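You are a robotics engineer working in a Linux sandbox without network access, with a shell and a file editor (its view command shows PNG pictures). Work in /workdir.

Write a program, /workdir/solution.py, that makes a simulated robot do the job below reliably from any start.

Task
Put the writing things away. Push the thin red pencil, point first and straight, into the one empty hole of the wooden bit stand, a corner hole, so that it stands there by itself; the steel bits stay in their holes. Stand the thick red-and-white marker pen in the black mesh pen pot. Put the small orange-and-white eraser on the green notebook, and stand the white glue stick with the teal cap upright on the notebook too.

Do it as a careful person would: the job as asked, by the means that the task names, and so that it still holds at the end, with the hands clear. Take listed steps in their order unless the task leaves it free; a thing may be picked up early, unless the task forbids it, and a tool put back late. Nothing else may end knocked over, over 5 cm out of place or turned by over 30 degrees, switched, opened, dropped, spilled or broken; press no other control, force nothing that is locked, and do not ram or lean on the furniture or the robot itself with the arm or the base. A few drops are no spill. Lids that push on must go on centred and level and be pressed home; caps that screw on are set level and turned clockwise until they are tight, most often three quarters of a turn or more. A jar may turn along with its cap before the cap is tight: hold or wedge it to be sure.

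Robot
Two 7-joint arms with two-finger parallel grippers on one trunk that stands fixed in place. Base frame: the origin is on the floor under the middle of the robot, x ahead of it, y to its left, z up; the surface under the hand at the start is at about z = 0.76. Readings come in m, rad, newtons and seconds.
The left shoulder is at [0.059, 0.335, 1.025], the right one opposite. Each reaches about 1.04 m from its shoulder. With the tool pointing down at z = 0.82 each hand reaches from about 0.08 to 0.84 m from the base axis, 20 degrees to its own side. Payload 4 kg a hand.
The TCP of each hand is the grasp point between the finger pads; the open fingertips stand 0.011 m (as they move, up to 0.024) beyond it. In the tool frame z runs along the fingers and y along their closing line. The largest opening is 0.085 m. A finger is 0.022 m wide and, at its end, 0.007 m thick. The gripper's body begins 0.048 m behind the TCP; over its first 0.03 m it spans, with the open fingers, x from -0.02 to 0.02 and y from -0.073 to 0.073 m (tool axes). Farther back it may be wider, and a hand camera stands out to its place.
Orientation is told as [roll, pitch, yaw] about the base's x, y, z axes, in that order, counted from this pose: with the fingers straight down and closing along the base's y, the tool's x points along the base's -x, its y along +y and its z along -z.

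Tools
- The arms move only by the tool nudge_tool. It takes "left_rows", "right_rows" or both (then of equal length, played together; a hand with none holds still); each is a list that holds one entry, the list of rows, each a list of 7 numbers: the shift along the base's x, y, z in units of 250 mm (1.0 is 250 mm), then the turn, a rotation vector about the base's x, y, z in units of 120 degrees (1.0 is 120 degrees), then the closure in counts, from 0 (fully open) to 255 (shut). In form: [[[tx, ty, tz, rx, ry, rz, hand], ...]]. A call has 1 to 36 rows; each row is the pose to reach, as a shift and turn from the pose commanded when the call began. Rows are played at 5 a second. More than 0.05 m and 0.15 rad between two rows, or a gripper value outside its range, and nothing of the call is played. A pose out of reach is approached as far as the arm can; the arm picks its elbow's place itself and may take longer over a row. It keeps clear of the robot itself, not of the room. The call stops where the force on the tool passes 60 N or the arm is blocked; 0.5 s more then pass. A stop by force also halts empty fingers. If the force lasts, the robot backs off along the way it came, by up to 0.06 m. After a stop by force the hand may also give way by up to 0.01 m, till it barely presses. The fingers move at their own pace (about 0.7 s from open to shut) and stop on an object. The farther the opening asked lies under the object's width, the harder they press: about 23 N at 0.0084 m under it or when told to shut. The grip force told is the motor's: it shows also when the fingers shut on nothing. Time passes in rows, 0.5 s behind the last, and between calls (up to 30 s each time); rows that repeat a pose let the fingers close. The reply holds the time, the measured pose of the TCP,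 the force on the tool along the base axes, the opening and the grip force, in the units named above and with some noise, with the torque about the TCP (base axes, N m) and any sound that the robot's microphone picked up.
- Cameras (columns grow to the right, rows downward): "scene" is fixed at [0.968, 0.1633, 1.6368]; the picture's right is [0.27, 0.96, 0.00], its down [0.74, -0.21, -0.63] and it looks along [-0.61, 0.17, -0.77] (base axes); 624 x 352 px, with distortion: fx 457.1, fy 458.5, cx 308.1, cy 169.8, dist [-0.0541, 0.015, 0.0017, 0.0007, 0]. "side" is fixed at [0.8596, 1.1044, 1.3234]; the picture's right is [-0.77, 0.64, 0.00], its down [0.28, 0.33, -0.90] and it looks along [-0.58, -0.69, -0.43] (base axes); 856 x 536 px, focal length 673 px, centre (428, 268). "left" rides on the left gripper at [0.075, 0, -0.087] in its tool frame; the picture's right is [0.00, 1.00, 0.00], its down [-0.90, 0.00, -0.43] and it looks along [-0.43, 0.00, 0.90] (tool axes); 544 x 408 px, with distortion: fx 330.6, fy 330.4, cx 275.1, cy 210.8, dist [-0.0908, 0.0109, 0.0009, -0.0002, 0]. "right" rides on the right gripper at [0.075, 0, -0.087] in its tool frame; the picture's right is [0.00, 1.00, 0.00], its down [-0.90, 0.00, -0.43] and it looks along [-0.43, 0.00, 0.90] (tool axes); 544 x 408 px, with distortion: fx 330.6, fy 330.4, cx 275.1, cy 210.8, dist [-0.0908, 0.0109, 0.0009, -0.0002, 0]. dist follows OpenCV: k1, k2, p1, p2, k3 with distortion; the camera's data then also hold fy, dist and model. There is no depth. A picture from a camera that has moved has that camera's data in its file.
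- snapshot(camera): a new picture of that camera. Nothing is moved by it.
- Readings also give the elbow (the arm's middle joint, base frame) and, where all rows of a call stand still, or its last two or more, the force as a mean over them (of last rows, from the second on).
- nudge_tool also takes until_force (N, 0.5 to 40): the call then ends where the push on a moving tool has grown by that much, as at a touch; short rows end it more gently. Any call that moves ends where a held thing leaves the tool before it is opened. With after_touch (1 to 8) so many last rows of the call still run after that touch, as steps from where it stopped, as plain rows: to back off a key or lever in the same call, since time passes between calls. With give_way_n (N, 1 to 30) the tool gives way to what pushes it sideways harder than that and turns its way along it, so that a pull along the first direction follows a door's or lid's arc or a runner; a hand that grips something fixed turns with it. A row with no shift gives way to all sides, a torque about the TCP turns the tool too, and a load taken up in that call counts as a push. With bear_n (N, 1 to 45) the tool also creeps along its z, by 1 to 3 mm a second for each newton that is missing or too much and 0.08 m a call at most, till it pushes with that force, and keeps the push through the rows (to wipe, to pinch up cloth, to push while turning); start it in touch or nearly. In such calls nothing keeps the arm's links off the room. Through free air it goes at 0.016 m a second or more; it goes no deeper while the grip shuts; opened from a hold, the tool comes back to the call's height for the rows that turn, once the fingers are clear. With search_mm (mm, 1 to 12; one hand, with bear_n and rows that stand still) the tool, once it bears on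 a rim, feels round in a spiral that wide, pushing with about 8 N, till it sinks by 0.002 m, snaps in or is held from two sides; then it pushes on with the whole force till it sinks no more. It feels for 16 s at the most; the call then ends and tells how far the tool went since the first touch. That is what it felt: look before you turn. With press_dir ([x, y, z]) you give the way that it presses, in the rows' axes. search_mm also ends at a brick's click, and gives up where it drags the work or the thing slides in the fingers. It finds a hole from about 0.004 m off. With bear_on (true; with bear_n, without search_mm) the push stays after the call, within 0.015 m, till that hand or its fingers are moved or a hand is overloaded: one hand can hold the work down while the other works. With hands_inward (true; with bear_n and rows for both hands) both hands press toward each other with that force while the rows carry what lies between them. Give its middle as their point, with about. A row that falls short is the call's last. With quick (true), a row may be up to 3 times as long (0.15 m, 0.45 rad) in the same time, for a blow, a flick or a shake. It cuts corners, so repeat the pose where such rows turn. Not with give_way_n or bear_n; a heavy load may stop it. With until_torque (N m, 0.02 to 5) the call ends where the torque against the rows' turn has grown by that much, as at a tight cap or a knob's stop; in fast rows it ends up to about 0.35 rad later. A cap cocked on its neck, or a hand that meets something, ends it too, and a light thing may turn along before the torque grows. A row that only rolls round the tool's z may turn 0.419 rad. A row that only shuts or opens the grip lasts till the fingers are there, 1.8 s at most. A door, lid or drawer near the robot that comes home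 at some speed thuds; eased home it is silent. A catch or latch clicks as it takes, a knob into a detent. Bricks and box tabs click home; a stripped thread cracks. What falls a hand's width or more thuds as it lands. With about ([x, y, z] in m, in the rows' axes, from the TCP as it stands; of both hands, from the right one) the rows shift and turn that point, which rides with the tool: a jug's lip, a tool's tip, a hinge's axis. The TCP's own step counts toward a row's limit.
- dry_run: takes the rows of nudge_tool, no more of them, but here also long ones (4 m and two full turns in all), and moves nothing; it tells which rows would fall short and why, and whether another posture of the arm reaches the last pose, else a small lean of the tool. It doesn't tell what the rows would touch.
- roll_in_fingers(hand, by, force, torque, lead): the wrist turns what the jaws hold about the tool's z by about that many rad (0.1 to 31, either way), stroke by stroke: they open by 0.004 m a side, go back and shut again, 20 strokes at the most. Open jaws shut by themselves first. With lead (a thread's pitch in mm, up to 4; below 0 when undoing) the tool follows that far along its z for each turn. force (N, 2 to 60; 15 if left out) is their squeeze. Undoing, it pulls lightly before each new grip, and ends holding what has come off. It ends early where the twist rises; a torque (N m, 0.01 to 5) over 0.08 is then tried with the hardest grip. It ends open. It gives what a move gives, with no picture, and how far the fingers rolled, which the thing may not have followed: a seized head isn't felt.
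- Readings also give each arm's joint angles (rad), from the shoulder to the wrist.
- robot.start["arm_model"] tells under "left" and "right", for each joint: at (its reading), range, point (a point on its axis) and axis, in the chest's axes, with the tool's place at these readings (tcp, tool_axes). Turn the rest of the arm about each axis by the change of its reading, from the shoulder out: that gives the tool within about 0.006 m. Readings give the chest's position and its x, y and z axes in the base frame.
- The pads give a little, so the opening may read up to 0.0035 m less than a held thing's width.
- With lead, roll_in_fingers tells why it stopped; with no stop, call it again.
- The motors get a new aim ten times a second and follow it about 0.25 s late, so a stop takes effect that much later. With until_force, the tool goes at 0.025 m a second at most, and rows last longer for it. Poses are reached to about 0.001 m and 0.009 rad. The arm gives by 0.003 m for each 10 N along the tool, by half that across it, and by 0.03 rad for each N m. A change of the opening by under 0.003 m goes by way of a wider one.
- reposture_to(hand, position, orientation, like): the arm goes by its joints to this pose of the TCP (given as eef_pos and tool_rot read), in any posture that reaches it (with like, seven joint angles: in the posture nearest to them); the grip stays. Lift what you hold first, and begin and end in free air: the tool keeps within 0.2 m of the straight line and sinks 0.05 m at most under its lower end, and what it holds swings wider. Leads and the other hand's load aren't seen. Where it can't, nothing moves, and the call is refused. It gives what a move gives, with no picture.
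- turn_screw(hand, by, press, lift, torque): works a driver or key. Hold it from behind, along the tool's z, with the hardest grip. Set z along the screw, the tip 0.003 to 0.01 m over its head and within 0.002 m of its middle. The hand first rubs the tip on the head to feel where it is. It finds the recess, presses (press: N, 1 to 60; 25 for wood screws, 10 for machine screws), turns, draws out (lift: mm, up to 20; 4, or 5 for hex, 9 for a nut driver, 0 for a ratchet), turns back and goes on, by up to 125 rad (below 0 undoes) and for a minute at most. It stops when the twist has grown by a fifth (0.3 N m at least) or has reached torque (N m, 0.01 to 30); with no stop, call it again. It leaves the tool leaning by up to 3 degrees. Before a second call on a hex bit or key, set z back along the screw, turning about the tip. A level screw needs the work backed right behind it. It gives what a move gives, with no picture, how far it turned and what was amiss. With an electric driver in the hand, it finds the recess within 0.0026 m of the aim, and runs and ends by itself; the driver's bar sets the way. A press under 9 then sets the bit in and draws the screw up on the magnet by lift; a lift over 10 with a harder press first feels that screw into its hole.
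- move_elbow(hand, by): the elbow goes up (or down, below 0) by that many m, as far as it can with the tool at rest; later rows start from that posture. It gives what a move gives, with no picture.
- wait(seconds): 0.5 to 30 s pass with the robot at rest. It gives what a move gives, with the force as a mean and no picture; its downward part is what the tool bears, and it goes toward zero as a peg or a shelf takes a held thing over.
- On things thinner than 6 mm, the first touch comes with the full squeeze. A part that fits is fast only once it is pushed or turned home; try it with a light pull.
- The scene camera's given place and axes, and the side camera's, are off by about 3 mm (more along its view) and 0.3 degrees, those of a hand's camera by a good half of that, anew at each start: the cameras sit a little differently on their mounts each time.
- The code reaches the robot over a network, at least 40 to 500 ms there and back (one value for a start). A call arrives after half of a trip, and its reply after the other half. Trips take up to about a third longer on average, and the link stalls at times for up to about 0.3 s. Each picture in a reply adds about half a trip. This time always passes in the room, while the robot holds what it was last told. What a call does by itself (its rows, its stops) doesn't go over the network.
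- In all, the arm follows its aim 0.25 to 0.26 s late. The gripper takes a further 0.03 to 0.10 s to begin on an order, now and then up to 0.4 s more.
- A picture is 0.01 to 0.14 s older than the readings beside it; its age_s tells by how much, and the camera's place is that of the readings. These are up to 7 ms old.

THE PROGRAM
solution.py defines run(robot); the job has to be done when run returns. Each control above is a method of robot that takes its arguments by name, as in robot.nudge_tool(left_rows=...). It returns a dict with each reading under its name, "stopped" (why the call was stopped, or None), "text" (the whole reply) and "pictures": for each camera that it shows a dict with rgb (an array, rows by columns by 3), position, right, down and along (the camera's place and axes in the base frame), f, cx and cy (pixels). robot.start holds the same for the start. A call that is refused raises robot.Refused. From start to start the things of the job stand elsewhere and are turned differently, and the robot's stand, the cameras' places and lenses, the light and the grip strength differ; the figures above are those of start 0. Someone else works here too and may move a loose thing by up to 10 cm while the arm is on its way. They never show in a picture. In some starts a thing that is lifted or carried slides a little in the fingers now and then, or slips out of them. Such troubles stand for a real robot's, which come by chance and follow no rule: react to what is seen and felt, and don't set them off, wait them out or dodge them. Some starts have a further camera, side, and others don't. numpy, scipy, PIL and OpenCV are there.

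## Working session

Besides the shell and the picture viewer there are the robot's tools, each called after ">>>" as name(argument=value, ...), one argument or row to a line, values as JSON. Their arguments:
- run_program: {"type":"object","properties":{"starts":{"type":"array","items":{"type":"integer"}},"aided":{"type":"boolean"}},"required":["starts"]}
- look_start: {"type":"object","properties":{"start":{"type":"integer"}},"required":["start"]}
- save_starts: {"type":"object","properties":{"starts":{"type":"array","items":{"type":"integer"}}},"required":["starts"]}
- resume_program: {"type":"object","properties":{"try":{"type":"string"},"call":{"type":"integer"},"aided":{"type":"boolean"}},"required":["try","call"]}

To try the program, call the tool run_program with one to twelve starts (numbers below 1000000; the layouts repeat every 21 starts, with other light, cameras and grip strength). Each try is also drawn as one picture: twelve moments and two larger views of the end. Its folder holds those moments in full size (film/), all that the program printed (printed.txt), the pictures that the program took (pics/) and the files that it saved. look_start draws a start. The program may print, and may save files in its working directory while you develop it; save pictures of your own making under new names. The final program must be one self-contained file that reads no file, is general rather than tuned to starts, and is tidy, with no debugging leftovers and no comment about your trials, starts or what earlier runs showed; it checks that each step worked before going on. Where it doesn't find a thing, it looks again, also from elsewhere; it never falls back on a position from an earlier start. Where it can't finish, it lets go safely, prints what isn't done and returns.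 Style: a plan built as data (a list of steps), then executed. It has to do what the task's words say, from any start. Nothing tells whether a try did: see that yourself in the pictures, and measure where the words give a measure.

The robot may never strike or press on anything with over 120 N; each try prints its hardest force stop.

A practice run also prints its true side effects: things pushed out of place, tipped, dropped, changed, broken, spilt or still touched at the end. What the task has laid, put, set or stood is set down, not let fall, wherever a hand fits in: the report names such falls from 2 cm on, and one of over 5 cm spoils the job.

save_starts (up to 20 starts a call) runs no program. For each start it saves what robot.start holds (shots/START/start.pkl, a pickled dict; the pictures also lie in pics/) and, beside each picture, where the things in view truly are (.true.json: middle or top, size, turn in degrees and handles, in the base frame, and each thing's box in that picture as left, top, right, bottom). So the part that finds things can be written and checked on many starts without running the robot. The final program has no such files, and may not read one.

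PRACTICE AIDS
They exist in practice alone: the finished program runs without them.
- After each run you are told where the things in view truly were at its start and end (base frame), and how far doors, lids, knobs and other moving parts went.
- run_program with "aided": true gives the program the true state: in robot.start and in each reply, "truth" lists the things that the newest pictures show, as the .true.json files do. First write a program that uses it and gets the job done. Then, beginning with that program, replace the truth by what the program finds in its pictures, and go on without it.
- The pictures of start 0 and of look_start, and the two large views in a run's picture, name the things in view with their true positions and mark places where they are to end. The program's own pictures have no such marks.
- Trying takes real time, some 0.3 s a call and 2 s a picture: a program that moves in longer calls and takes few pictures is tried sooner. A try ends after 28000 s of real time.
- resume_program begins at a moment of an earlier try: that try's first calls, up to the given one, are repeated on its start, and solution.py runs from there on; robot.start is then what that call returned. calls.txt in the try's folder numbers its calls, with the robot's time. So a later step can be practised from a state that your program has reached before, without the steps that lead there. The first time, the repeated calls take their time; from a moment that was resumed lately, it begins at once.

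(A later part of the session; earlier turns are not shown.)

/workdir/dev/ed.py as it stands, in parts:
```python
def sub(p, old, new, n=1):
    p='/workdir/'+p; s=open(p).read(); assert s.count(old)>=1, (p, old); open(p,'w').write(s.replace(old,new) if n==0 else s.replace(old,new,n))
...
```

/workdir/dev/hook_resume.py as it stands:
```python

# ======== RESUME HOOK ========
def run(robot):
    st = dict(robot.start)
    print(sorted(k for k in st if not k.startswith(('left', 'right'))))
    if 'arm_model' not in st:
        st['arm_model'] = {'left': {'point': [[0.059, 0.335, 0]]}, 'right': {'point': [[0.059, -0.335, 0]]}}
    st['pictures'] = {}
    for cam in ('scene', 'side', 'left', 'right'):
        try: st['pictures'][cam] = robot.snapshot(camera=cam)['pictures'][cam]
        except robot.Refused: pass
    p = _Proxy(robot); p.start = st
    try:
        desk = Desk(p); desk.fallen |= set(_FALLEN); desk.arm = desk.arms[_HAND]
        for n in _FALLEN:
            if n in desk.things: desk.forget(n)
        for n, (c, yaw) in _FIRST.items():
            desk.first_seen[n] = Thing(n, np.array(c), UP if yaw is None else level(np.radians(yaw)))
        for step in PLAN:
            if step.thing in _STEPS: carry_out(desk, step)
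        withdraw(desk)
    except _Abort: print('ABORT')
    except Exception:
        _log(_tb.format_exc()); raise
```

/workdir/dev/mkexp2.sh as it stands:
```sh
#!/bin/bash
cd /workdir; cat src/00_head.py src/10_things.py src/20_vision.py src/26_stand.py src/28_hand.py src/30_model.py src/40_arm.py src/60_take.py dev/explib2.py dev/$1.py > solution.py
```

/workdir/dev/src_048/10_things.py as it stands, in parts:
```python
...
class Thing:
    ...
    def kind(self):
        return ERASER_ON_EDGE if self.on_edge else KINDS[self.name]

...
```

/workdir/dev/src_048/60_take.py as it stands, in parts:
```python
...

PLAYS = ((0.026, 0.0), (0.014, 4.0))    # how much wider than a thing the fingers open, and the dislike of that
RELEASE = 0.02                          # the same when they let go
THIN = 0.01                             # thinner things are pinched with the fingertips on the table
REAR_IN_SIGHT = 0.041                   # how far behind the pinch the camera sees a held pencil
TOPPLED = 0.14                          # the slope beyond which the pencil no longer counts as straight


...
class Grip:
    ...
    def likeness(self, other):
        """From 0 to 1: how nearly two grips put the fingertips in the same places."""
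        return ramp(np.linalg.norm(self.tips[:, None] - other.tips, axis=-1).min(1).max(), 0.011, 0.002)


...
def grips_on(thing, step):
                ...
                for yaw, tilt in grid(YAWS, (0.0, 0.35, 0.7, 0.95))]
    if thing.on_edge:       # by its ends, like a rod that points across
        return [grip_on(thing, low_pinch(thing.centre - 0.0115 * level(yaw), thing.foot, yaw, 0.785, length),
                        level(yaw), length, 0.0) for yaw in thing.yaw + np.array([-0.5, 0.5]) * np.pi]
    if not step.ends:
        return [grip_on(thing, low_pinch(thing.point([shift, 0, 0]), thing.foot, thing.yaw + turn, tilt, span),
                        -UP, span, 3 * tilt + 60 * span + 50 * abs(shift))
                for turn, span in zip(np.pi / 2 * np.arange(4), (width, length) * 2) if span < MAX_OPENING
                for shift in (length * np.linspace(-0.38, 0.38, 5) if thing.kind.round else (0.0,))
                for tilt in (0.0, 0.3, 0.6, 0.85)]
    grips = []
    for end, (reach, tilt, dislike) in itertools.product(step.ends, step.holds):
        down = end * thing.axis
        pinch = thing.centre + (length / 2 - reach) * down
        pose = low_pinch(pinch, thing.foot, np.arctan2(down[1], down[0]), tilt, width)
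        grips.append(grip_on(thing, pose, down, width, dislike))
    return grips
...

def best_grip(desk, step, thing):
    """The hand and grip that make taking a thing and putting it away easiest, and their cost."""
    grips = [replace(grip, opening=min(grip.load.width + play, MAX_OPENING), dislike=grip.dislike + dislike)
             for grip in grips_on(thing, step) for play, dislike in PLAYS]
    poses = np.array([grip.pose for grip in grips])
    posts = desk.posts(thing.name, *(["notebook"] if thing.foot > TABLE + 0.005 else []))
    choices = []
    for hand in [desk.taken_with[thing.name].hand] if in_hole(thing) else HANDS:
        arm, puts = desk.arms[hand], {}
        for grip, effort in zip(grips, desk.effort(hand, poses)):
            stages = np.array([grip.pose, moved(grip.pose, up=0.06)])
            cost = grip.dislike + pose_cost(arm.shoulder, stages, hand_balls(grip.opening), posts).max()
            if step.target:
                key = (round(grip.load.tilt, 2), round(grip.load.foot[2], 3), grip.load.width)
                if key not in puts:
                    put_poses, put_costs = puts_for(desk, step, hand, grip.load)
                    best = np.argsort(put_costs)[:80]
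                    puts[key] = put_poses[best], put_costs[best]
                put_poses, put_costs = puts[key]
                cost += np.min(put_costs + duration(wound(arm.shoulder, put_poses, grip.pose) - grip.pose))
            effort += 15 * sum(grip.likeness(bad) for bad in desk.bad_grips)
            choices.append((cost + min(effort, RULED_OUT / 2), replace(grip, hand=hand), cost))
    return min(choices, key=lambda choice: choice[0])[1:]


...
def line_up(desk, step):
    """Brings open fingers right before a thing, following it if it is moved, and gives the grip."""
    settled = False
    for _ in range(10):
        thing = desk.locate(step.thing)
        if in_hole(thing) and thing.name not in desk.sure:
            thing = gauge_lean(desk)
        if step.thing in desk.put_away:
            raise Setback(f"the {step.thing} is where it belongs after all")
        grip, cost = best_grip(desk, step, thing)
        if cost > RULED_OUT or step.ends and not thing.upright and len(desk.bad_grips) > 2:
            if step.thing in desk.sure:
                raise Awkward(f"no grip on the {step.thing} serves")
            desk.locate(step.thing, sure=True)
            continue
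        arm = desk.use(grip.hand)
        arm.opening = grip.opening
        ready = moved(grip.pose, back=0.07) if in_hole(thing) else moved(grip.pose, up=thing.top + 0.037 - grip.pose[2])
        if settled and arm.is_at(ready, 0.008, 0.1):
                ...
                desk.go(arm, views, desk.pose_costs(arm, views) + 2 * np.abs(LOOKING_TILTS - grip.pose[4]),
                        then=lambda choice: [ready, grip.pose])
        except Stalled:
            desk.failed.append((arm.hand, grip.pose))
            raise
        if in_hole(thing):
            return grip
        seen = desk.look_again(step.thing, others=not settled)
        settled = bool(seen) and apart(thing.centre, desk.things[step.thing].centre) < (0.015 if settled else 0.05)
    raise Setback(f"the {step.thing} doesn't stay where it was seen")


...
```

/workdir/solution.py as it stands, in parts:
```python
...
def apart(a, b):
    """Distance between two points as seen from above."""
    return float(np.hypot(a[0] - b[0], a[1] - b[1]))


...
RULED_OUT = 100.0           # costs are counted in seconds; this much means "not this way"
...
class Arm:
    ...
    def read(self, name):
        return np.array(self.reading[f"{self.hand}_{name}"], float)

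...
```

```bash
cd /workdir && cat src/30_model.py src/40_arm.py
```

```text
# ---------------------------------------------------------------- choosing poses and routes

UPPER_ARM, FOREARM, WRIST_TO_TCP = 0.4208, 0.3143, 0.3095
JOINT_SIGNS = {"left": np.array([-1, 1, 1, 1, 1, 1, 1]), "right": np.array([1, 1, -1, 1, -1, 1, -1])}
# Lowest and highest angles: shoulder swing (outward), elbow, forearm roll, wrist, tool roll.
EASY = np.array([[-0.8, 0.6, -1.8, 0.5, -2.4], [1.8, 2.2, 1.8, 1.7, 2.4]])
UTMOST = np.array([[-1.5, 0.2, -2.8, 0.12, -3.4], [2.4, 2.5, 2.8, 1.98, 3.4]])
RULED_OUT = 100.0           # costs are counted in seconds; this much means "not this way"
SPEED, TURN_SPEED = 0.22, 0.66
CRUISE = TABLE + 0.11       # on the way, hand and load stay above this ...
BERTH = 0.03                # ... and this far from every known thing
YAWS = np.linspace(-np.pi, np.pi, 24, endpoint=False)


def posture(shoulder, poses):
    """Joint angles, elbow and wrist of the arm with its elbow up."""
    axes = axes_of(poses)
    wrist = poses[..., :3] - WRIST_TO_TCP * axes[..., 2]
    way = wrist - shoulder
    reach = np.linalg.norm(way, axis=-1)
    cosine = (reach ** 2 - UPPER_ARM ** 2 - FOREARM ** 2) / (2 * UPPER_ARM * FOREARM)
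    bend = np.arccos(np.clip(cosine, -1, 1)) - np.maximum(cosine - 1, 0)
    swing = np.arctan2(way[..., 1], way[..., 0])
    lean = np.arccos(way[..., 2] / reach) - np.arctan2(FOREARM * np.sin(bend), UPPER_ARM + FOREARM * np.cos(bend))
    forearm = tool_frame(swing, np.pi - lean - bend) * [-1, -1, 1]
    hand = np.swapaxes(forearm, -1, -2) @ axes * [-1, -1, 1]
    angles = [swing, lean, np.zeros_like(lean), bend, np.arctan2(hand[..., 1, 2], hand[..., 0, 2]),
              np.arccos(np.clip(hand[..., 2, 2], -1, 1)), np.arctan2(hand[..., 2, 1], -hand[..., 2, 0])]
    return np.stack(angles, -1), wrist - FOREARM * forearm[..., 2], wrist


def strain(shoulder, angles):
    """The cost of postures near the ends of the joints' ranges."""
    angles = angles[..., [0, 3, 4, 5, 6]] * [np.sign(shoulder[1]), 1, 1, 1, 1]
    excess = np.maximum(((angles[..., None, :] - EASY) / (UTMOST - EASY)).max(-2), 0)
    return (5 * excess ** 2 + RULED_OUT * ramp(excess, 1.0, 1.1)).sum(-1)


def placed(shoulder, poses, balls):
    """Middles and radii of the tool's balls and of the forearm's at these poses."""
    _, elbow, wrist = posture(shoulder, poses)
    middles = poses[..., None, :3] + balls[:, :3] @ np.swapaxes(axes_of(poses), -1, -2)
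    forearm = wrist[..., None, :] + np.array([[0.25], [0.5], [0.75]]) * (elbow - wrist)[..., None, :]
    return np.concatenate([middles, forearm], -2), np.append(balls[:, 3], [0.055] * 3)


def posts_of(thing):
    """Upright cylinders (x, y, radius, top) that enclose a thing."""
    length, width, _ = thing.kind.size
    if thing.upright:
        return [[*thing.centre[:2], thing.kind.sway + (width + length * thing.slope) / 2, thing.top]]
    if thing.name == "notebook":
        points = thing.point(grid((-0.072, 0, 0.072), (-0.043, 0.043), (0,)))
        middles = [[*point[:2], 0.038, thing.top] for point in points]
    else:
        along = np.linspace(-1, 1, int(length / 0.03) + 1) * (length - width) / 2
        top = thing.top + (BIT_HEIGHT if thing.name == "stand" else 0.0)
        middles = [[*(thing.centre + x * thing.axis)[:2], 0.55 * width, top] for x in along]
    corners = grid((-1, 1), (-1, 1), (0,)) * (np.array(thing.kind.size) / 2 - 0.007) if width > 0.05 else ()
    return middles + [[*thing.point(corner)[:2], 0.009, thing.top] for corner in corners]


def gaps(middles, radii, posts):
    """Each ball's distance from the nearest post."""
    beside = np.hypot(middles[..., :1] - posts[:, 0], middles[..., 1:2] - posts[:, 1]) - posts[:, 2]
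    above = middles[..., 2:] - posts[:, 3]
    outside = np.hypot(np.maximum(beside, 0), np.maximum(above, 0))
    return (outside + np.minimum(np.maximum(beside, above), 0)).min(-1) - radii


def pose_cost(shoulder, poses, balls, posts):
    """The cost of poses that strain the arm or bring it close to things."""
    gap = gaps(*placed(shoulder, poses, balls), posts).min(-1)
    closeness = 10 * ramp(gap, BERTH, 0.0) ** 2 + 10 * ramp(gap, 0.008, 0.002) + RULED_OUT * ramp(gap, 0.002, -0.004)
    return strain(shoulder, posture(shoulder, poses)[0]) + closeness


def duration(steps):
    """How long the arm takes for these changes of pose."""
    return np.maximum(np.linalg.norm(steps[..., :3], axis=-1) / SPEED,
                      np.linalg.norm(steps[..., 3:], axis=-1) / TURN_SPEED)


def nearest_turn(poses, start):
    """The same poses with their yaw counted the short way round from `start`."""
    return pose_of(poses[..., :3], start[..., 3] + wrap(poses[..., 3] - start[..., 3]), poses[..., 4])


def wound(shoulder, poses, start, roll=None):
    """The same poses with their yaw counted the way round that the last joint, now at `roll`,
    can go from `start`."""
    before, after = posture(shoulder, start)[0], posture(shoulder, poses)[0]
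    roll = before[6] if roll is None else roll + wrap(before[6] - roll)
    nearest = roll + wrap(after[..., 6] - roll)
    turn = after[..., 0] - before[0] + roll - np.where(np.abs(nearest) < 3.25, nearest, after[..., 6])
    return nearest_turn(poses, pose_of(poses[..., :3], start[3] + turn, 0.0))


def route_cost(shoulder, roll, routes, balls, posts, hazard):
    """The cost of routes of equally many corners; `roll` is the last joint's present angle,
    and `hazard` gives the further cost of a second spent at a pose."""
    steps = np.diff(routes, axis=1)
    share = np.linspace(0, 1, 12, endpoint=False)[:, None]
    poses = (routes[:, :-1, None] + share * steps[:, :, None]).reshape(len(routes), -1, 5)
    poses = np.concatenate([poses, routes[:, -1:]], 1)
    angles = np.unwrap(posture(shoulder, poses)[0], axis=1)
    angles[..., 6] += 2 * np.pi * np.round((roll - angles[:, :1, 6]) / (2 * np.pi))
    strains = strain(shoulder, angles)
    middles, radii = placed(shoulder, poses, balls)
    gap, height = gaps(middles, radii, posts), middles[..., 2] - radii
    least_gap, least_height = BERTH, CRUISE
    for end in (slice(0, 1), slice(-1, None)):
        away = middles - middles[:, end]
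        least_gap = np.minimum(least_gap, gap[:, end] - 0.002 + 0.25 * np.linalg.norm(away, axis=-1))
        least_height = np.minimum(least_height, height[:, end] - 0.004 + 0.7 * np.linalg.norm(away[..., :2], axis=-1))
    closeness = np.maximum(least_gap - gap, 0).max((1, 2)) + 0.4 * np.maximum(least_height - height, 0).max((1, 2))
    length = duration(steps).sum(1) + 2 * np.linalg.norm(steps[..., :3], axis=-1).sum(1)
    length += 30 * np.tanh((duration(np.diff(poses, axis=1)) * hazard(poses[:, 1:])).sum(1) / 30)
    return length + np.maximum(strains.max(1) - strains[:, 0], strains[:, -1]) + RULED_OUT * closeness / 0.015


def best_route(start, goal, cost):
    """Bends the straight way at two corners for as long as that lowers its cost."""
    rng = np.random.default_rng(0)
    route = np.linspace(start, goal, 4)
    raised = np.array([[start, moved(start, up=up), moved(goal, up=max(start[2] + up - goal[2], 0)), goal]
                       for up in (0.03, 0.06, 0.1, 0.15, 0.2, 0.26)])
    routes = np.concatenate([route[None], raised])
    for spread in (1.0, 1.0, 1.0, 0.7, 0.7, 0.5, 0.5, 0.5, 0.3, 0.3, 0.2, 0.2):
        costs = cost(routes)
        route = routes[np.argmin(costs)]
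        routes = np.repeat(route[None], 40, 0)
        changes = rng.normal(size=(36, 2, 5)) * (rng.random((36, 2, 5)) < 0.3)
        routes[4:, 1:3] += changes * spread * [0.05, 0.05, 0.07, 0.6, 0.4]
        routes[1:4] += np.array([0.15, 0.4, 1.0])[:, None, None] * (np.linspace(start, goal, 4) - route)
    return route, float(costs.min())


# ---------------------------------------------------------------- moving

ROW_TIME = 0.2
ROW_UNITS = np.repeat([0.25, np.radians(120)], 3)
TOOL_AT_REST = np.diag([-1.0, 1.0, -1.0])   # the tool's axes at roll, pitch and yaw 0
SHUT = 0.0
TOUCH = 3.0                                 # newtons


def spread_along(corners, shares):
    """Poses at these shares of the time that a route takes."""
    times = np.append(0, np.cumsum(duration(np.diff(corners, axis=0)) + 1e-6))
    return np.column_stack([np.interp(shares * times[-1], times, values) for values in corners.T])


class Arm:
    """One arm with its hand and camera."""

    def __init__(self, robot, hand):
        self.robot, self.hand, self.reading = robot, hand, robot.start
        chest = np.array(robot.start["chest position"])
        base = np.array(robot.start["arm_model"][hand]["point"][0])
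        self.shoulder = chest + [base[0], base[1], 0.0] @ np.array(robot.start["chest axes"])
        self.opening = MAX_OPENING
        self.load = None

    def read(self, name):
        return np.array(self.reading[f"{self.hand}_{name}"], float)

    @property
    def position(self):
        return self.read("eef_pos")

    @property
    def axes(self):
        return Rotation.from_euler("xyz", self.read("tool_rot")).as_matrix() @ TOOL_AT_REST

    @property
    def pose(self):
        axes = self.axes
        return pose_of(self.position, np.arctan2(axes[0, 1], -axes[1, 1]), np.arctan2(axes[2, 0], -axes[2, 2]))

    @property
    def roll(self):
        return JOINT_SIGNS[self.hand][6] * self.read("joint angles")[6]

    def in_room(self, local):
        return self.position + np.asarray(local) @ self.axes.T

    def in_tool(self, point):
        return (point - self.position) @ self.axes

    def is_at(self, pose, distance, angle):
        miss = nearest_turn(pose, self.pose) - self.pose
        return np.linalg.norm(miss[:3]) < distance and np.linalg.norm(miss[3:]) < angle

    def balls(self):
        if self.load is None:
            return hand_balls(self.opening)
        return np.vstack([hand_balls(self.load.width), self.load.balls()])

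    def view(self, picture=None):
        """What the hand's camera sees past the fingers and their load."""
        picture = picture or self.robot.snapshot(camera=self.hand)["pictures"][self.hand]
        covered = finger_corners(float(self.read("width"))) + ([self.load.corners()] if self.load else [])
        return View(picture, [self.in_room(corners) for corners in covered])

    def changes(self, poses):
        """The shifts and turns that lead through these poses; the turns may grow past half a circle."""
        turns = Rotation.from_matrix(axes_of(poses) @ self.axes.T).as_rotvec()
        for before, turn in zip(turns, turns[1:]):
            if np.linalg.norm(turn - before) > np.pi:
                turn -= 2 * np.pi * unit(turn)
        return np.hstack([poses[:, :3] - self.position, turns])

    def rows(self, changes):
        closure = min(round((MAX_OPENING - self.opening) * 3000), 255)
        return {f"{self.hand}_rows": [[[*row, closure] for row in (changes / ROW_UNITS).tolist()]]}

    def call(self, control, **arguments):
        """Makes a move, checks that the load is still there and tells whether the move was stopped."""
        try:
            self.reading = control(**arguments)
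        except self.robot.Refused as refusal:
            raise Stalled(f"a move was refused: {refusal}") from None
        if self.load and self.read("width") < 0.55 * self.load.width:
            name, self.load = self.load.name, None
            raise Slipped(f"the {name} slipped out of the fingers")
        return bool(self.reading["stopped"])

    def nudge(self, changes, **options):
        return self.call(self.robot.nudge_tool, **self.rows(changes), **options)

    def corners(self, poses):
        corners = np.array([self.pose, *poses])
        corners[:, 3] = np.unwrap(corners[:, 3])
        return corners

    def follow(self, *poses):
        """Goes through these poses in straight lines, starting and ending gently."""
        corners = self.corners(poses)
        count = int(np.ceil(duration(np.diff(corners, axis=0)).sum() / ROW_TIME - 1.4))
        pace = np.array([0.5] + [1.0] * max(count, 0) + [0.65, 0.3, 0.08])
        way = spread_along(corners, np.cumsum(pace) / pace.sum())
        turned = np.linalg.norm(np.diff(way[:, 3:], axis=0), axis=1).sum()
        for part in np.array_split(way, max(len(way) // 36, int(turned / 2.8)) + 1):
            if self.nudge(self.changes(part)):
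                raise Stalled(f"the {self.hand} arm was stopped on its way")
        if not self.is_at(corners[-1], 0.008, 0.05):
            raise Stalled(f"the {self.hand} arm fell short of its goal")

    def lower(self, pose, step):
        """Goes down to a pose in small steps, first lining up with it, and tells whether it met something."""
        drop = self.position[2] - pose[2]
        count = int(np.clip(np.ceil(drop / step), 1, 35))
        way = np.array([moved(pose, up=drop * share) for share in np.linspace(1, 0, count + 1)])
        return self.nudge(self.changes(way), until_force=TOUCH)

    def edge(self, shift, turn=(0.0, 0.0, 0.0), about=None):
        """Makes a small shift, and a small turn (a rotation vector) about a point."""
        options = {} if about is None else {"about": (about - self.position).tolist()}
        self.nudge(np.outer([0.3, 0.6, 0.85, 1.0, 1.0], [*shift, *turn]), **options)

    def shift(self, *shifts):
        """Goes slowly through these small shifts from where it is."""
        corners = np.vstack([np.zeros(3), *shifts])
        way = np.vstack([*(np.linspace(a, b, 4)[1:] for a, b in zip(corners, corners[1:])), corners[-1]])
        self.nudge(np.hstack([way, np.zeros_like(way)]))

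    def set_fingers(self, opening):
        self.opening = opening
        self.nudge(np.zeros((1, 6)))

    def reaches(self, *poses):
        """Asks the robot whether the arm can go through these poses from where it is."""
        way = spread_along(self.corners(poses), np.linspace(0, 1, 37)[1:])
        try:
            return "fall short" not in self.robot.dry_run(**self.rows(self.changes(way)))["text"]
        except self.robot.Refused:
            return False

    def travel(self, goal, posts, hazard, then=()):
        """Goes round the posts to a pose from which the poses `then` can be reached.
        Tells whether there was such a way."""
        start, balls, roll = self.pose, self.balls(), self.roll
        route, cost = best_route(start, wound(self.shoulder, goal, start, roll),
                                 lambda routes: route_cost(self.shoulder, roll, routes, balls, posts, hazard))
        way = spread_along(route, np.linspace(0, 1, 61)[1:])
        if cost > RULED_OUT or not self.reaches(*way, *then):
            return False
        self.follow(*way)
        return True

    @property
    def twisted(self):
        """Whether the elbow has strayed far from the posture for which the routes are planned."""
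        return abs(self.read("joint angles")[2]) > 1.0

    def raise_elbow(self):
        """Goes by the joints into the planned posture, ending at the present pose in free air."""
        with suppress(self.robot.Refused):
            self.reading = self.robot.reposture_to(
                hand=self.hand, position=self.position.tolist(), orientation=self.read("tool_rot").tolist(),
                like=(JOINT_SIGNS[self.hand] * posture(self.shoulder, self.pose)[0]).tolist())

    def unwind(self):
        """Rises to where the upper arm can stand upright, and raises the elbow there."""
        ahead = unit((self.position - self.shoulder) * [1, 1, 0])
        easy = pose_of(self.shoulder + 0.36 * ahead + 0.13 * UP, self.pose[3], 0.0)
        with suppress(Stalled):
            self.follow(moved(self.pose, up=0.6 * max(easy[2] - self.position[2], 0.0)), easy)
        if self.position[2] > easy[2] - 0.08:
            self.raise_elbow()
```

```bash
cd /workdir && sed -n 1,110p runs/051_start206/log.txt | cut -c1-160; cat src/28_hand.py; cat dev/res.sh
```

```text
    see notebook 0.97 [0.559 0.574] err [9 -5 0] 0.8
    see stand 0.84 [0.423 0.401] err [3 21 0] 0.0
    see pencil 0.97 [0.320 0.350] err [0 0 -0] -0.2
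    see glue 0.87 [0.284 0.297] up err [1 -0 0]
    see stand 0.96 [0.419 0.378] err [-1 -2 0] -0.4
    see pot 0.68 [0.392 0.202] up err [-2 0 0]
    see marker 0.94 [0.321 0.552] err [1 2 0] -0.2
    see eraser 0.99 [0.319 0.875] err [1 -3 0] 4.1
    best_route to [0.23 -0.78 1.05 0.79 0.00] cost 5.6 cpu 0.4
#2 t7.6 nudge r n23 p[0.2290 -0.7794 1.0541] y45 t-0 w0.0852 f[0.0 0.1 -0.1] q[1.2 1.3 -0.5 1.6 2.5]
    best_route to [0.46 0.34 0.91 2.36 0.20] cost 2.1 cpu 0.4
#4 t10.8 nudge l n10 p[0.4584 0.3386 0.9087] y135 t11 w0.0851 f[0.0 0.4 -0.1] q[0.4 1.8 -0.0 1.1 -2.3]
#5 snap left
    see stand 0.98 [0.421 0.375] err [1 -5 0] 0.6
    see stand 0.67 [0.422 0.376] err [2 -4 0] 1.2
    emptiness [0.37 0.01 0.07 -0.12] true 0 cpu 0.0
    best_grip left [0.32 0.39 0.79 -1.57 0.79] w0.0076 cost 7.6 cpu 0.1
    best_route to [0.32 0.44 0.90 -1.57 0.45] cost 6.5 cpu 0.4
#7 t15.6 nudge l n17 p[0.4160 0.3776 0.9289] y13 t15 w0.0338 f[0.2 0.3 0.2] q[-0.1 2.2 0.1 0.6 -0.2]
#8 t19.5 nudge l n16 p[0.3199 0.4429 0.8989] y-90 t26 w0.0338 f[-0.1 0.4 -0.4] q[-0.9 2.0 0.0 1.0 2.1]
#9 snap left
    see pencil 0.97 [0.321 0.353] err [1 3 -0] 0.2
    best_grip left [0.32 0.40 0.79 -1.57 0.79] w0.0076 cost 7.5 cpu 0.1
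    best_route to [0.32 0.40 0.80 -1.57 0.79] cost 2.0 cpu 0.4
#11 t22.2 nudge l n6 p[0.3216 0.3959 0.8043] y-90 t45 w0.0338 f[-0.6 -0.1 0.2] q[-0.8 2.1 0.1 0.8 2.2]
#12 snap left
    see pencil 0.92 [0.320 0.354] err [0 4 -0] 0.6
    best_grip left [0.32 0.40 0.79 -1.56 0.79] w0.0076 cost 7.5 cpu 0.1
#13 t25.1 nudge l n10 uf p[0.3200 0.3980 0.7841] y-90 t45 w0.0338 f[-0.3 0.8 0.2] q[-0.8 2.1 0.1 0.8 2.2] STOP stopped in row 10 (left hand): the force on the t
#14 t26.3 nudge l n1 p[0.3197 0.3980 0.7848] y-89 t45 w0.0076 f[-1.0 -0.8 2.4] q[-0.8 2.1 0.1 0.8 2.2]
#15 snap left
    paint_ends [-61.51 74.43 -1.71 -1.54] cpu 0.0
#16 t27.9 nudge l n4 p[0.3203 0.3975 0.8241] y-89 t45 w0.006 f[0.0 0.7 -0.4] q[-0.8 2.0 0.0 0.9 2.2]
    best_route to [0.42 0.50 0.94 1.59 -0.78] cost 7.2 cpu 0.5
#18 t29.3 nudge l n15 p[0.3202 0.3975 0.8238] y-89 t45 w0.0 f[-0.5 0.5 0.0] q[-0.8 2.0 0.0 0.9 2.2] STOP stopped in row 1 (left hand): the held thing left the t
>>>   the pencil slipped out of the fingers
#19 t30.5 nudge l n1 p[0.3203 0.3975 0.8238] y-89 t45 w0.0299 f[0.1 0.0 -1.3] q[-0.8 2.0 0.0 0.9 2.2]
#20 t32.1 nudge l n5 p[0.3204 0.3971 0.8942] y-89 t45 w0.0299 f[-1.0 -0.1 -0.8] q[-0.9 2.0 -0.1 1.1 2.1]
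#21 snap left
    see pencil 0.99 [0.320 0.354] err [0 4 -0] 0.6
    best_grip left [0.32 0.40 0.79 -1.56 0.79] w0.0076 cost 7.5 cpu 0.1
    best_route to [0.32 0.48 0.87 -1.56 0.70] cost 1.2 cpu 0.4
#23 t34.5 nudge l n5 p[0.3189 0.4769 0.8708] y-89 t40 w0.0341 f[0.0 -0.7 -0.2] q[-0.9 1.9 0.1 1.1 2.2]
#24 snap left
    see pencil 0.99 [0.322 0.353] err [2 3 -0] -0.2
    best_grip left [0.32 0.40 0.79 -1.57 0.79] w0.0076 cost 7.6 cpu 0.1
    best_route to [0.32 0.40 0.80 -1.57 0.79] cost 2.0 cpu 0.4
#26 t36.9 nudge l n5 p[0.3220 0.3972 0.8051] y-90 t45 w0.0341 f[-0.8 -0.4 0.2] q[-0.8 2.0 0.1 0.8 2.2]
#27 snap left
      TRUTH pencil [0.320 0.350 0.764] -> [0.375 0.379 0.764] yaw -90.0->-89.0 tilt 36 z [0.758, 0.769]
    see pencil 0.81 [0.378 0.382] err [3 3 -0] -0.6
    best_grip left [0.38 0.43 0.79 -1.56 0.79] w0.0076 cost 126.2 cpu 0.1
    best_grip left [0.38 0.44 0.79 1.58 0.30] w0.0076 cost 60.9 cpu 0.1
    best_route to [0.38 0.33 0.92 1.58 0.20] cost 5.4 cpu 0.4
#29 t41.1 nudge l n14 p[0.3693 0.3698 0.9588] y4 t19 w0.0218 f[0.7 0.5 -0.1] q[-1.2 2.3 -0.8 0.9 1.0]
#30 t44.6 nudge l n14 p[0.3787 0.3260 0.9178] y90 t12 w0.0218 f[0.9 -0.6 0.5] q[-1.2 2.1 -0.9 1.5 -0.5]
#31 snap left
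    see pencil 0.93 [0.372 0.379] err [-3 -0 -0] -0.1
    see glue 0.92 [0.281 0.296] up err [-2 -1 0]
    best_grip left [0.37 0.44 0.79 1.59 0.30] w0.0076 cost 39.0 cpu 0.1
    best_route to [0.37 0.44 0.80 1.59 0.30] cost 1.5 cpu 0.4
#33 t47.5 nudge l n7 p[0.3707 0.4412 0.8043] y91 t17 w0.0218 f[-0.3 -0.7 0.0] q[-1.5 2.3 -1.2 1.1 -0.1]
#34 snap left
    see pencil 0.79 [0.376 0.377] err [1 -2 -0] 2.0
    best_grip left [0.37 0.44 0.79 1.62 0.30] w0.0076 cost 55.1 cpu 0.1
#35 t49.4 nudge l n9 uf p[0.3734 0.4401 0.7984] y93 t17 w0.0218 f[0.0 -0.4 0.6] q[-1.5 2.2 -1.2 1.1 -0.2] STOP stopped in row 5 (left hand): the force on the to
>>>   the fingers met something on their way down to the pencil
#36 t51.0 nudge l n5 p[0.3734 0.4403 0.8683] y93 t17 w0.0218 f[-0.2 0.7 -0.2] q[-1.3 2.2 -1.0 1.2 -0.2]
    best_grip left [0.37 0.42 0.79 -1.52 0.79] w0.0076 cost 126.2 cpu 0.0
    best_grip left [0.37 0.44 0.79 1.62 0.30] w0.0076 cost 55.1 cpu 0.1
    best_route to [0.38 0.32 0.92 1.62 0.20] cost 0.9 cpu 0.3
#38 t53.4 nudge l n6 p[0.3787 0.3212 0.9173] y93 t12 w0.0218 f[-0.1 -0.5 -0.3] q[-1.2 2.1 -0.9 1.5 -0.6]
#39 snap left
    see pencil 0.94 [0.372 0.378] err [-3 -1 -0] -0.1
    see glue 0.96 [0.281 0.295] up err [-2 -2 0]
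    best_grip left [0.37 0.44 0.79 1.59 0.30] w0.0076 cost 39.8 cpu 0.1
    best_route to [0.37 0.44 0.80 1.59 0.30] cost 1.5 cpu 0.4
#41 t56.1 nudge l n7 p[0.3711 0.4414 0.8047] y91 t17 w0.0218 f[-0.7 -0.5 0.1] q[-1.5 2.2 -1.2 1.1 -0.1]
#42 snap left
    see pencil 0.78 [0.374 0.377] err [-1 -2 -0] 1.1
    best_grip left [0.37 0.44 0.79 1.61 0.30] w0.0076 cost 51.1 cpu 0.1
#43 t58.2 nudge l n9 uf p[0.3722 0.4389 0.7983] y92 t17 w0.0218 f[-0.6 0.0 1.0] q[-1.5 2.3 -1.3 1.1 -0.1] STOP stopped in row 5 (left hand): the force on the to
>>>   the fingers met something on their way down to the pencil
#44 t59.8 nudge l n5 p[0.3725 0.4386 0.8682] y92 t17 w0.0218 f[-0.9 -0.1 -0.7] q[-1.3 2.2 -1.0 1.2 -0.2]
    best_grip left [0.37 0.44 0.79 -1.53 0.79] w0.0076 cost 121.8 cpu 0.1
    best_grip left [0.37 0.45 0.79 -1.53 0.85] w0.0076 cost 63.7 cpu 0.1
    best_route to [0.37 0.50 0.87 -1.53 0.70] cost 5.7 cpu 0.4
#46 t63.8 nudge l n14 p[0.3800 0.4790 0.9831] y-7 t29 w0.0218 f[0.6 0.4 -0.4] q[-1.4 2.2 -0.6 0.7 1.3]
#47 t67.0 nudge l n13 p[0.3698 0.5000 0.8717] y-88 t40 w0.0218 f[-1.0 -0.2 0.9] q[-1.1 1.7 0.2 1.2 1.9]
#48 snap left
    see pencil 0.99 [0.377 0.383] err [2 4 -0] -0.4
    best_grip left [0.38 0.45 0.79 1.58 0.30] w0.0076 cost 39.8 cpu 0.1
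    best_route to [0.38 0.45 0.80 1.58 0.30] cost 5.4 cpu 0.4
#50 t71.3 nudge l n14 p[0.3835 0.4912 0.9180] y10 t20 w0.0218 f[-0.2 0.0 -0.4] q[-0.5 2.3 -0.1 0.4 0.5]
#51 t74.6 nudge l n13 p[0.3754 0.4456 0.8046] y90 t17 w0.0214 f[0.0 0.2 3.2] q[0.5 2.3 0.2 0.3 -1.6]
#52 snap left
    see pencil 0.79 [0.373 0.378] err [-2 -1 -0] -0.8
    best_grip left [0.37 0.31 0.79 -1.57 0.30] w0.0076 cost 66.6 cpu 0.1
    best_route to [0.37 0.31 0.80 -1.57 0.30] cost 5.6 cpu 0.4
#54 t78.9 nudge l n14 p[0.3867 0.3838 0.9274] y-9 t16 w0.0221 f[0.1 -0.4 0.1] q[-0.1 2.3 -0.2 0.5 0.6]
#55 t82.1 nudge l n13 p[0.3724 0.3145 0.8047] y-90 t17 w0.0221 f[0.5 0.2 0.0] q[-0.4 2.2 -0.2 0.5 2.0]
#56 snap left
    see pencil 0.78 [0.375 0.382] err [-0 3 -0] 0.5
    best_grip left [0.37 0.45 0.79 -1.54 0.00] w0.0076 cost 26.1 cpu 0.1
    best_route to [0.37 0.45 0.80 -1.54 0.00] cost 1.3 cpu 0.4
#58 t85.1 nudge l n7 p[0.3731 0.4477 0.8041] y-89 t0 w0.0221 f[-0.2 0.5 -0.4] q[-0.1 2.2 0.1 0.4 1.8]
#59 snap left
    see pencil 0.83 [0.376 0.383] err [1 4 -0] -1.2
    best_grip left [0.38 0.45 0.79 1.57 0.30] w0.0076 cost 39.0 cpu 0.1
    best_route to [0.38 0.45 0.80 1.57 0.30] cost 5.4 cpu 0.4


# ---------------------------------------------------------------- the hand

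MAX_OPENING = 0.085
PAD_HALF_WIDTH = 0.011
CAMERA = np.array([0.075, 0.0, -0.087])
CLEAR_SIGHT = np.array([-0.2, 0.0, 0.98])


def tool_frame(yaw, tilt):
    """Tool axes (columns) with a level closing line. The camera's side faces `yaw`; with
    `tilt` above 0 the fingers point that way too and the camera is on top."""
    yaw, tilt = np.broadcast_arrays(yaw, tilt)
    ahead, tilt = level(yaw), tilt[..., None]
    x, z = np.cos(tilt) * ahead + np.sin(tilt) * UP, np.sin(tilt) * ahead - np.cos(tilt) * UP
    return np.stack([x, np.cross(z, x), z], -1)


def fingertip(opening):
    """How far the fingertips stand beyond the TCP."""
    return float(np.interp(opening, [0.0, 0.018, 0.031, 0.045, 0.065, 0.085],
                           [0.0243, 0.0242, 0.0234, 0.0218, 0.0177, 0.011]))


def finger_corners(opening):
    """Corner sets, in the tool frame, of the parts of the fingers that the hand's camera sees."""
    tip, gap = fingertip(opening), opening / 2
    pad = grid((-0.012, 0.012), (gap - 0.001, gap + 0.009), (tip + 0.001, tip - 0.04))
    joint = grid((-0.014, 0.014), (gap, gap + 0.018), (tip - 0.028, tip - 0.06))
    link = np.vstack([grid((-0.015, 0.015), (gap + 0.012, gap + 0.026), (tip - 0.038,)),
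                      grid((-0.02, 0.02), (0.004, 0.075), (-0.055,))])
    return [part * [1, side, 1] for part in (pad, joint, link) for side in (-1, 1)]


def hand_balls(opening):
    """Balls (x, y, z, radius) in the tool frame that enclose the hand up to the wrist."""
    tip, gap = fingertip(opening), opening / 2
    finger = np.array([[0, gap + 0.001, tip - 0.010, 0.010], [0, gap + 0.003, tip - 0.028, 0.012],
                       [0, gap + 0.015, tip - 0.050, 0.016], [0, gap / 2 + 0.034, -0.060, 0.020]])
    body = [[0, 0, -0.088, 0.040], [0, 0, -0.130, 0.045], [0, 0, -0.170, 0.055], [0, 0, -0.220, 0.050],
            [0, 0, -0.265, 0.050], [0, 0, -0.310, 0.060], [0.083, 0, -0.100, 0.028], [-0.048, 0, -0.110, 0.030]]
    return np.vstack([finger, finger * [1, -1, 1, 1], body])


def pose_of(position, yaw, tilt):
    """Poses are rows of five numbers: the TCP's place, yaw and tilt."""
    position, yaw, tilt = np.asarray(position, float), np.asarray(yaw, float), np.asarray(tilt, float)
    return np.stack(np.broadcast_arrays(*np.moveaxis(position, -1, 0), yaw, tilt), -1)


def axes_of(poses):
    return tool_frame(poses[..., 3], poses[..., 4])


def pose_with(local, at, yaw, tilt):
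    """The pose(s) that bring a point of the tool frame to the place `at`."""
    return pose_of(at - tool_frame(yaw, tilt) @ np.asarray(local, float), yaw, tilt)


def moved(poses, up=0.0, back=0.0, aside=0.0, across=0.0):
    """Poses raised, drawn back along the fingers, or shifted level toward the camera's side
    or along the closing line."""
    shift = up * UP + axes_of(poses) @ [0.0, across, -back] + aside * level(poses[..., 3])
    return pose_of(poses[..., :3] + shift, poses[..., 3], poses[..., 4])


def looking_at(point, yaw, tilt, distance):
    """The pose(s) from which the hand's camera sees a point clear of the fingers."""
    return pose_with(CAMERA + distance * CLEAR_SIGHT, point, yaw, tilt)


@dataclass
class Load:
    """What a hand holds, in the tool frame. `down` is to point down when it is put away."""
    name: str
    centre: np.ndarray
    axis: np.ndarray
    down: np.ndarray
    width: float

    @property
    def endwise(self):
        return abs(self.down @ self.axis) > 0.7

    @property
    def foot(self):
        return self.centre + self.down * KINDS[self.name].size[0 if self.endwise else 2] / 2

    @property
    def tilt(self):
        """The tool's tilt at which it is the right way up."""
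        return float(np.arctan2(-self.down[0], self.down[2]))

    def at(self, pose):
        """The thing, as it is with the hand in this pose."""
        return Thing(self.name, pose[:3] + axes_of(pose) @ self.centre, axes_of(pose) @ self.axis)

    def balls(self):
        length, width, _ = KINDS[self.name].size
        spine = self.centre + np.linspace(-1, 1, 5)[:, None] * self.axis * (length - width) / 2
        return np.column_stack([spine, np.full(5, width / 2)])

    def corners(self):
        balls = self.balls()
        return (balls[[0, -1], None, :3] + grid(*[(-1, 1)] * 3) * (balls[0, 3] + 0.001)).reshape(-1, 3)
#!/bin/bash
# usage: res.sh 'python assignments'
cd /workdir; dev/build.sh dev; echo "$1" >> solution.py; cat dev/hook_resume.py >> solution.py
```

```bash
cd /workdir && rm -rf dev/src_051 && cp -r src dev/src_051 && cat dev/ed.py && python - <<'E'
import sys; sys.path.insert(0,'dev')
from ed import sub
p='src/60_take.py'
sub(p,'''PLAYS = ((0.026, 0.0), (0.014, 4.0))    # how much wider than a thing the fingers open, and the dislike of that
RELEASE = 0.02                          # the same when they let go
THIN = 0.01                             # thinner things are pinched with the fingertips on the table
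REAR_IN_SIGHT = 0.041                   # how far behind the pinch the camera sees a held pencil
TOPPLED = 0.14                          # the slope beyond which the pencil no longer counts as straight
''','''# How much wider than a thing the fingers open, and the dislike of that.
PLAYS = ((0.026, 0.0), (0.014, 4.0), (0.008, 12.0))
RELEASE = 0.02          # the same when they let go
THIN = 0.01             # thinner things are pinched with the fingertips on the table
REAR_IN_SIGHT = 0.041   # how far behind the pinch the camera sees a held pencil
TOPPLED = 0.14          # the slope beyond which the pencil no longer counts as straight
''')
sub(p,'np.linspace(-0.38, 0.38, 5) if thing.kind.round','np.linspace(-0.45, 0.45, 7) if thing.kind.round')
sub(p,'''def best_grip(desk, step, thing):
    """The hand and grip that make taking a thing and putting it away easiest, and their cost."""''','''def best_grip(desk, step, thing, resolve=1.0):
    """The hand and grip that make taking a thing and putting it away easiest, and their cost.
    The more `resolve`, the less readily the hand leaves the place where it is."""''')
sub(p,'''            effort += 15 * sum(grip.likeness(bad) for bad in desk.bad_grips)
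''','''            effort = resolve * (effort + 15 * sum(grip.likeness(bad) for bad in desk.bad_grips))
''')
E
grep -n "size\|^KINDS\|Kind(" src/10_things.py | head -30; cat dev/hook_resume.py; cat runs/051_start206/calls.txt | sed -n 20,36p | cut -c1-150
```

```text
def sub(p, old, new, n=1):
    p='/workdir/'+p; s=open(p).read(); assert s.count(old)>=1, (p, old); open(p,'w').write(s.replace(old,new) if n==0 else s.replace(old,new,n))
def between(p, a, b, new):
    p='/workdir/'+p; s=open(p).read(); i=s.index(a); j=s.index(b,i) if b else len(s); open(p,'w').write(s[:i]+new+s[j:])
9:    size: tuple
43:    return Kind((0.062, width, height), False, "orange", -0.012, (
58:KINDS = {
59:    "pencil": Kind((0.172, 0.0076, 0.0076), True, "red", 0.0, (
67:    "marker": Kind((0.135, 0.018, 0.018), True, "red", 0.043, (
73:    "glue": Kind((0.097, 0.025, 0.025), True, "teal", 0.036, (
80:    "notebook": Kind((0.21, 0.15, 0.013), False, "green", 0.0, (
84:    "stand": Kind((0.128, 0.056, 0.019), False, "wood", 0.0, (
89:    "pot": Kind((0.098, 0.08, 0.08), True, bars=(0.45, 0.33, 0.25)),
134:        return self.kind.size[0 if self.upright else 2]
155:        return (np.array(self.kind.size[:2]) / 2 - np.abs(local[..., :2])).min(-1)
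164:    length, width, _ = thing.kind.size

# ======== RESUME HOOK ========
def run(robot):
    st = dict(robot.start)
    print(sorted(k for k in st if not k.startswith(('left', 'right'))))
    if 'arm_model' not in st:
        st['arm_model'] = {'left': {'point': [[0.059, 0.335, 0]]}, 'right': {'point': [[0.059, -0.335, 0]]}}
    st['pictures'] = {}
    for cam in ('scene', 'side', 'left', 'right'):
        try: st['pictures'][cam] = robot.snapshot(camera=cam)['pictures'][cam]
        except robot.Refused: pass
    p = _Proxy(robot); p.start = st
    try:
        desk = Desk(p); desk.fallen |= set(_FALLEN); desk.arm = desk.arms[_HAND]
        for n in _FALLEN:
            if n in desk.things: desk.forget(n)
        for n, (c, yaw) in _FIRST.items():
            desk.first_seen[n] = Thing(n, np.array(c), UP if yaw is None else level(np.radians(yaw)))
        for step in PLAN:
            if step.thing in _STEPS: carry_out(desk, step)
        withdraw(desk)
    except _Abort: print('ABORT')
    except Exception:
        _log(_tb.format_exc()); raise
20 32.1 s nudge_tool
21 32.2 s snapshot
22 32.9 s dry_run
23 34.5 s nudge_tool
24 34.6 s snapshot
25 35.3 s dry_run
26 36.9 s nudge_tool
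27 37.0 s snapshot
28 37.7 s dry_run
29 41.1 s nudge_tool
30 44.6 s nudge_tool
31 44.7 s snapshot
32 45.5 s dry_run
33 47.5 s nudge_tool
34 47.6 s snapshot
35 49.4 s nudge_tool
36 51.0 s nudge_tool
```

```bash
cd /workdir && python - <<'E'
import sys; sys.path.insert(0,'dev')
from ed import sub
p='src/60_take.py'
sub(p,'''    settled = False
    for _ in range(10):''','''    settled = 0     # looks in a row that found it in its place
    for _ in range(10):''')
sub(p,'''        grip, cost = best_grip(desk, step, thing)
        if cost > RULED_OUT or''','''        grip, cost = best_grip(desk, step, thing, resolve=8.0 if settled > 1 else 1.0)
        if cost > RULED_OUT or''')
sub(p,'''        settled = bool(seen) and apart(thing.centre, desk.things[step.thing].centre) < (0.015 if settled else 0.05)
''','''        stayed = seen and apart(thing.centre, desk.things[step.thing].centre) < (0.015 if settled else 0.05)
        settled = settled + 1 if stayed else 0
''')
E
grep -n "best_grip" dev/hook*.py | head; dev/res.sh '_FALLEN=["pencil"]; _HAND="left"; _STEPS=["pencil"]; _FIRST={"pencil":([0.320,0.350,0.764],-90)}'; python -c "import ast;ast.parse(open('solution.py').read())"
```

```text
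dev/hook.py:60:_wrap('best_grip', lambda r, *a: f'{r[0].hand} {_f(r[0].pose,2)} w{r[0].load.width} cost {r[1]:.1f}')
2018 solution.py
```

>>> resume_program(
  try="051_start206",
  call=27,
  aided=true,
)

```text
start 206: the program ran to its end; ended at 116 s after 68 calls; force stops 0; side effects: none; picture: runs/052_start206/film.png
truly, at the start (base frame, m): pencil middle [0.32, 0.35, 0.764], turned -90.0 degrees; stand hole for the size eight star bit top [0.407, 0.428, 0.77], turned -90.0 degrees; marker pen middle [0.32, 0.55, 0.769], turned -90.0 degrees; pen pot middle [0.394, 0.202, 0.809], turned 10.0 degrees; eraser middle [0.318, 0.878, 0.766], turned 28.0 degrees; notebook middle [0.55, 0.579, 0.766], turned -6.0 degrees; glue stick middle [0.283, 0.297, 0.808], turned 32.0 degrees; two millimetre hex bit middle [0.433, 0.428, 0.783], turned 0.0 degrees; two and a half millimetre hex bit middle [0.433, 0.404, 0.783], turned 0.0 degrees; size ten star bit middle [0.407, 0.404, 0.783], turned 0.0 degrees; three millimetre hex bit middle [0.433, 0.38, 0.783], turned 0.0 degrees; size fifteen star bit middle [0.407, 0.38, 0.783], turned 0.0 degrees; cross screwdriver middle [0.604, 0.415, 0.771], turned 3.0 degrees; bit stand middle [0.42, 0.38, 0.769], turned -90.0 degrees; four millimetre hex bit middle [0.433, 0.356, 0.783], turned 0.0 degrees; size twenty star bit middle [0.407, 0.356, 0.783], turned 0.0 degrees
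truly, at the end (base frame, m): pencil middle [0.401, 0.432, 0.856], turned -43.0 degrees; stand hole for the size eight star bit top [0.405, 0.428, 0.77], turned -89.0 degrees; marker pen middle [0.32, 0.55, 0.769], turned -90.0 degrees; pen pot middle [0.394, 0.202, 0.809], turned 10.0 degrees; eraser middle [0.318, 0.878, 0.766], turned 28.0 degrees; notebook middle [0.55, 0.579, 0.766], turned -6.0 degrees; glue stick middle [0.283, 0.297, 0.808], turned 32.0 degrees
['arm_model', 'chest axes', 'chest position', 'pictures', 'stopped', 'taken', 'text', 'time_s', 'truth']
```

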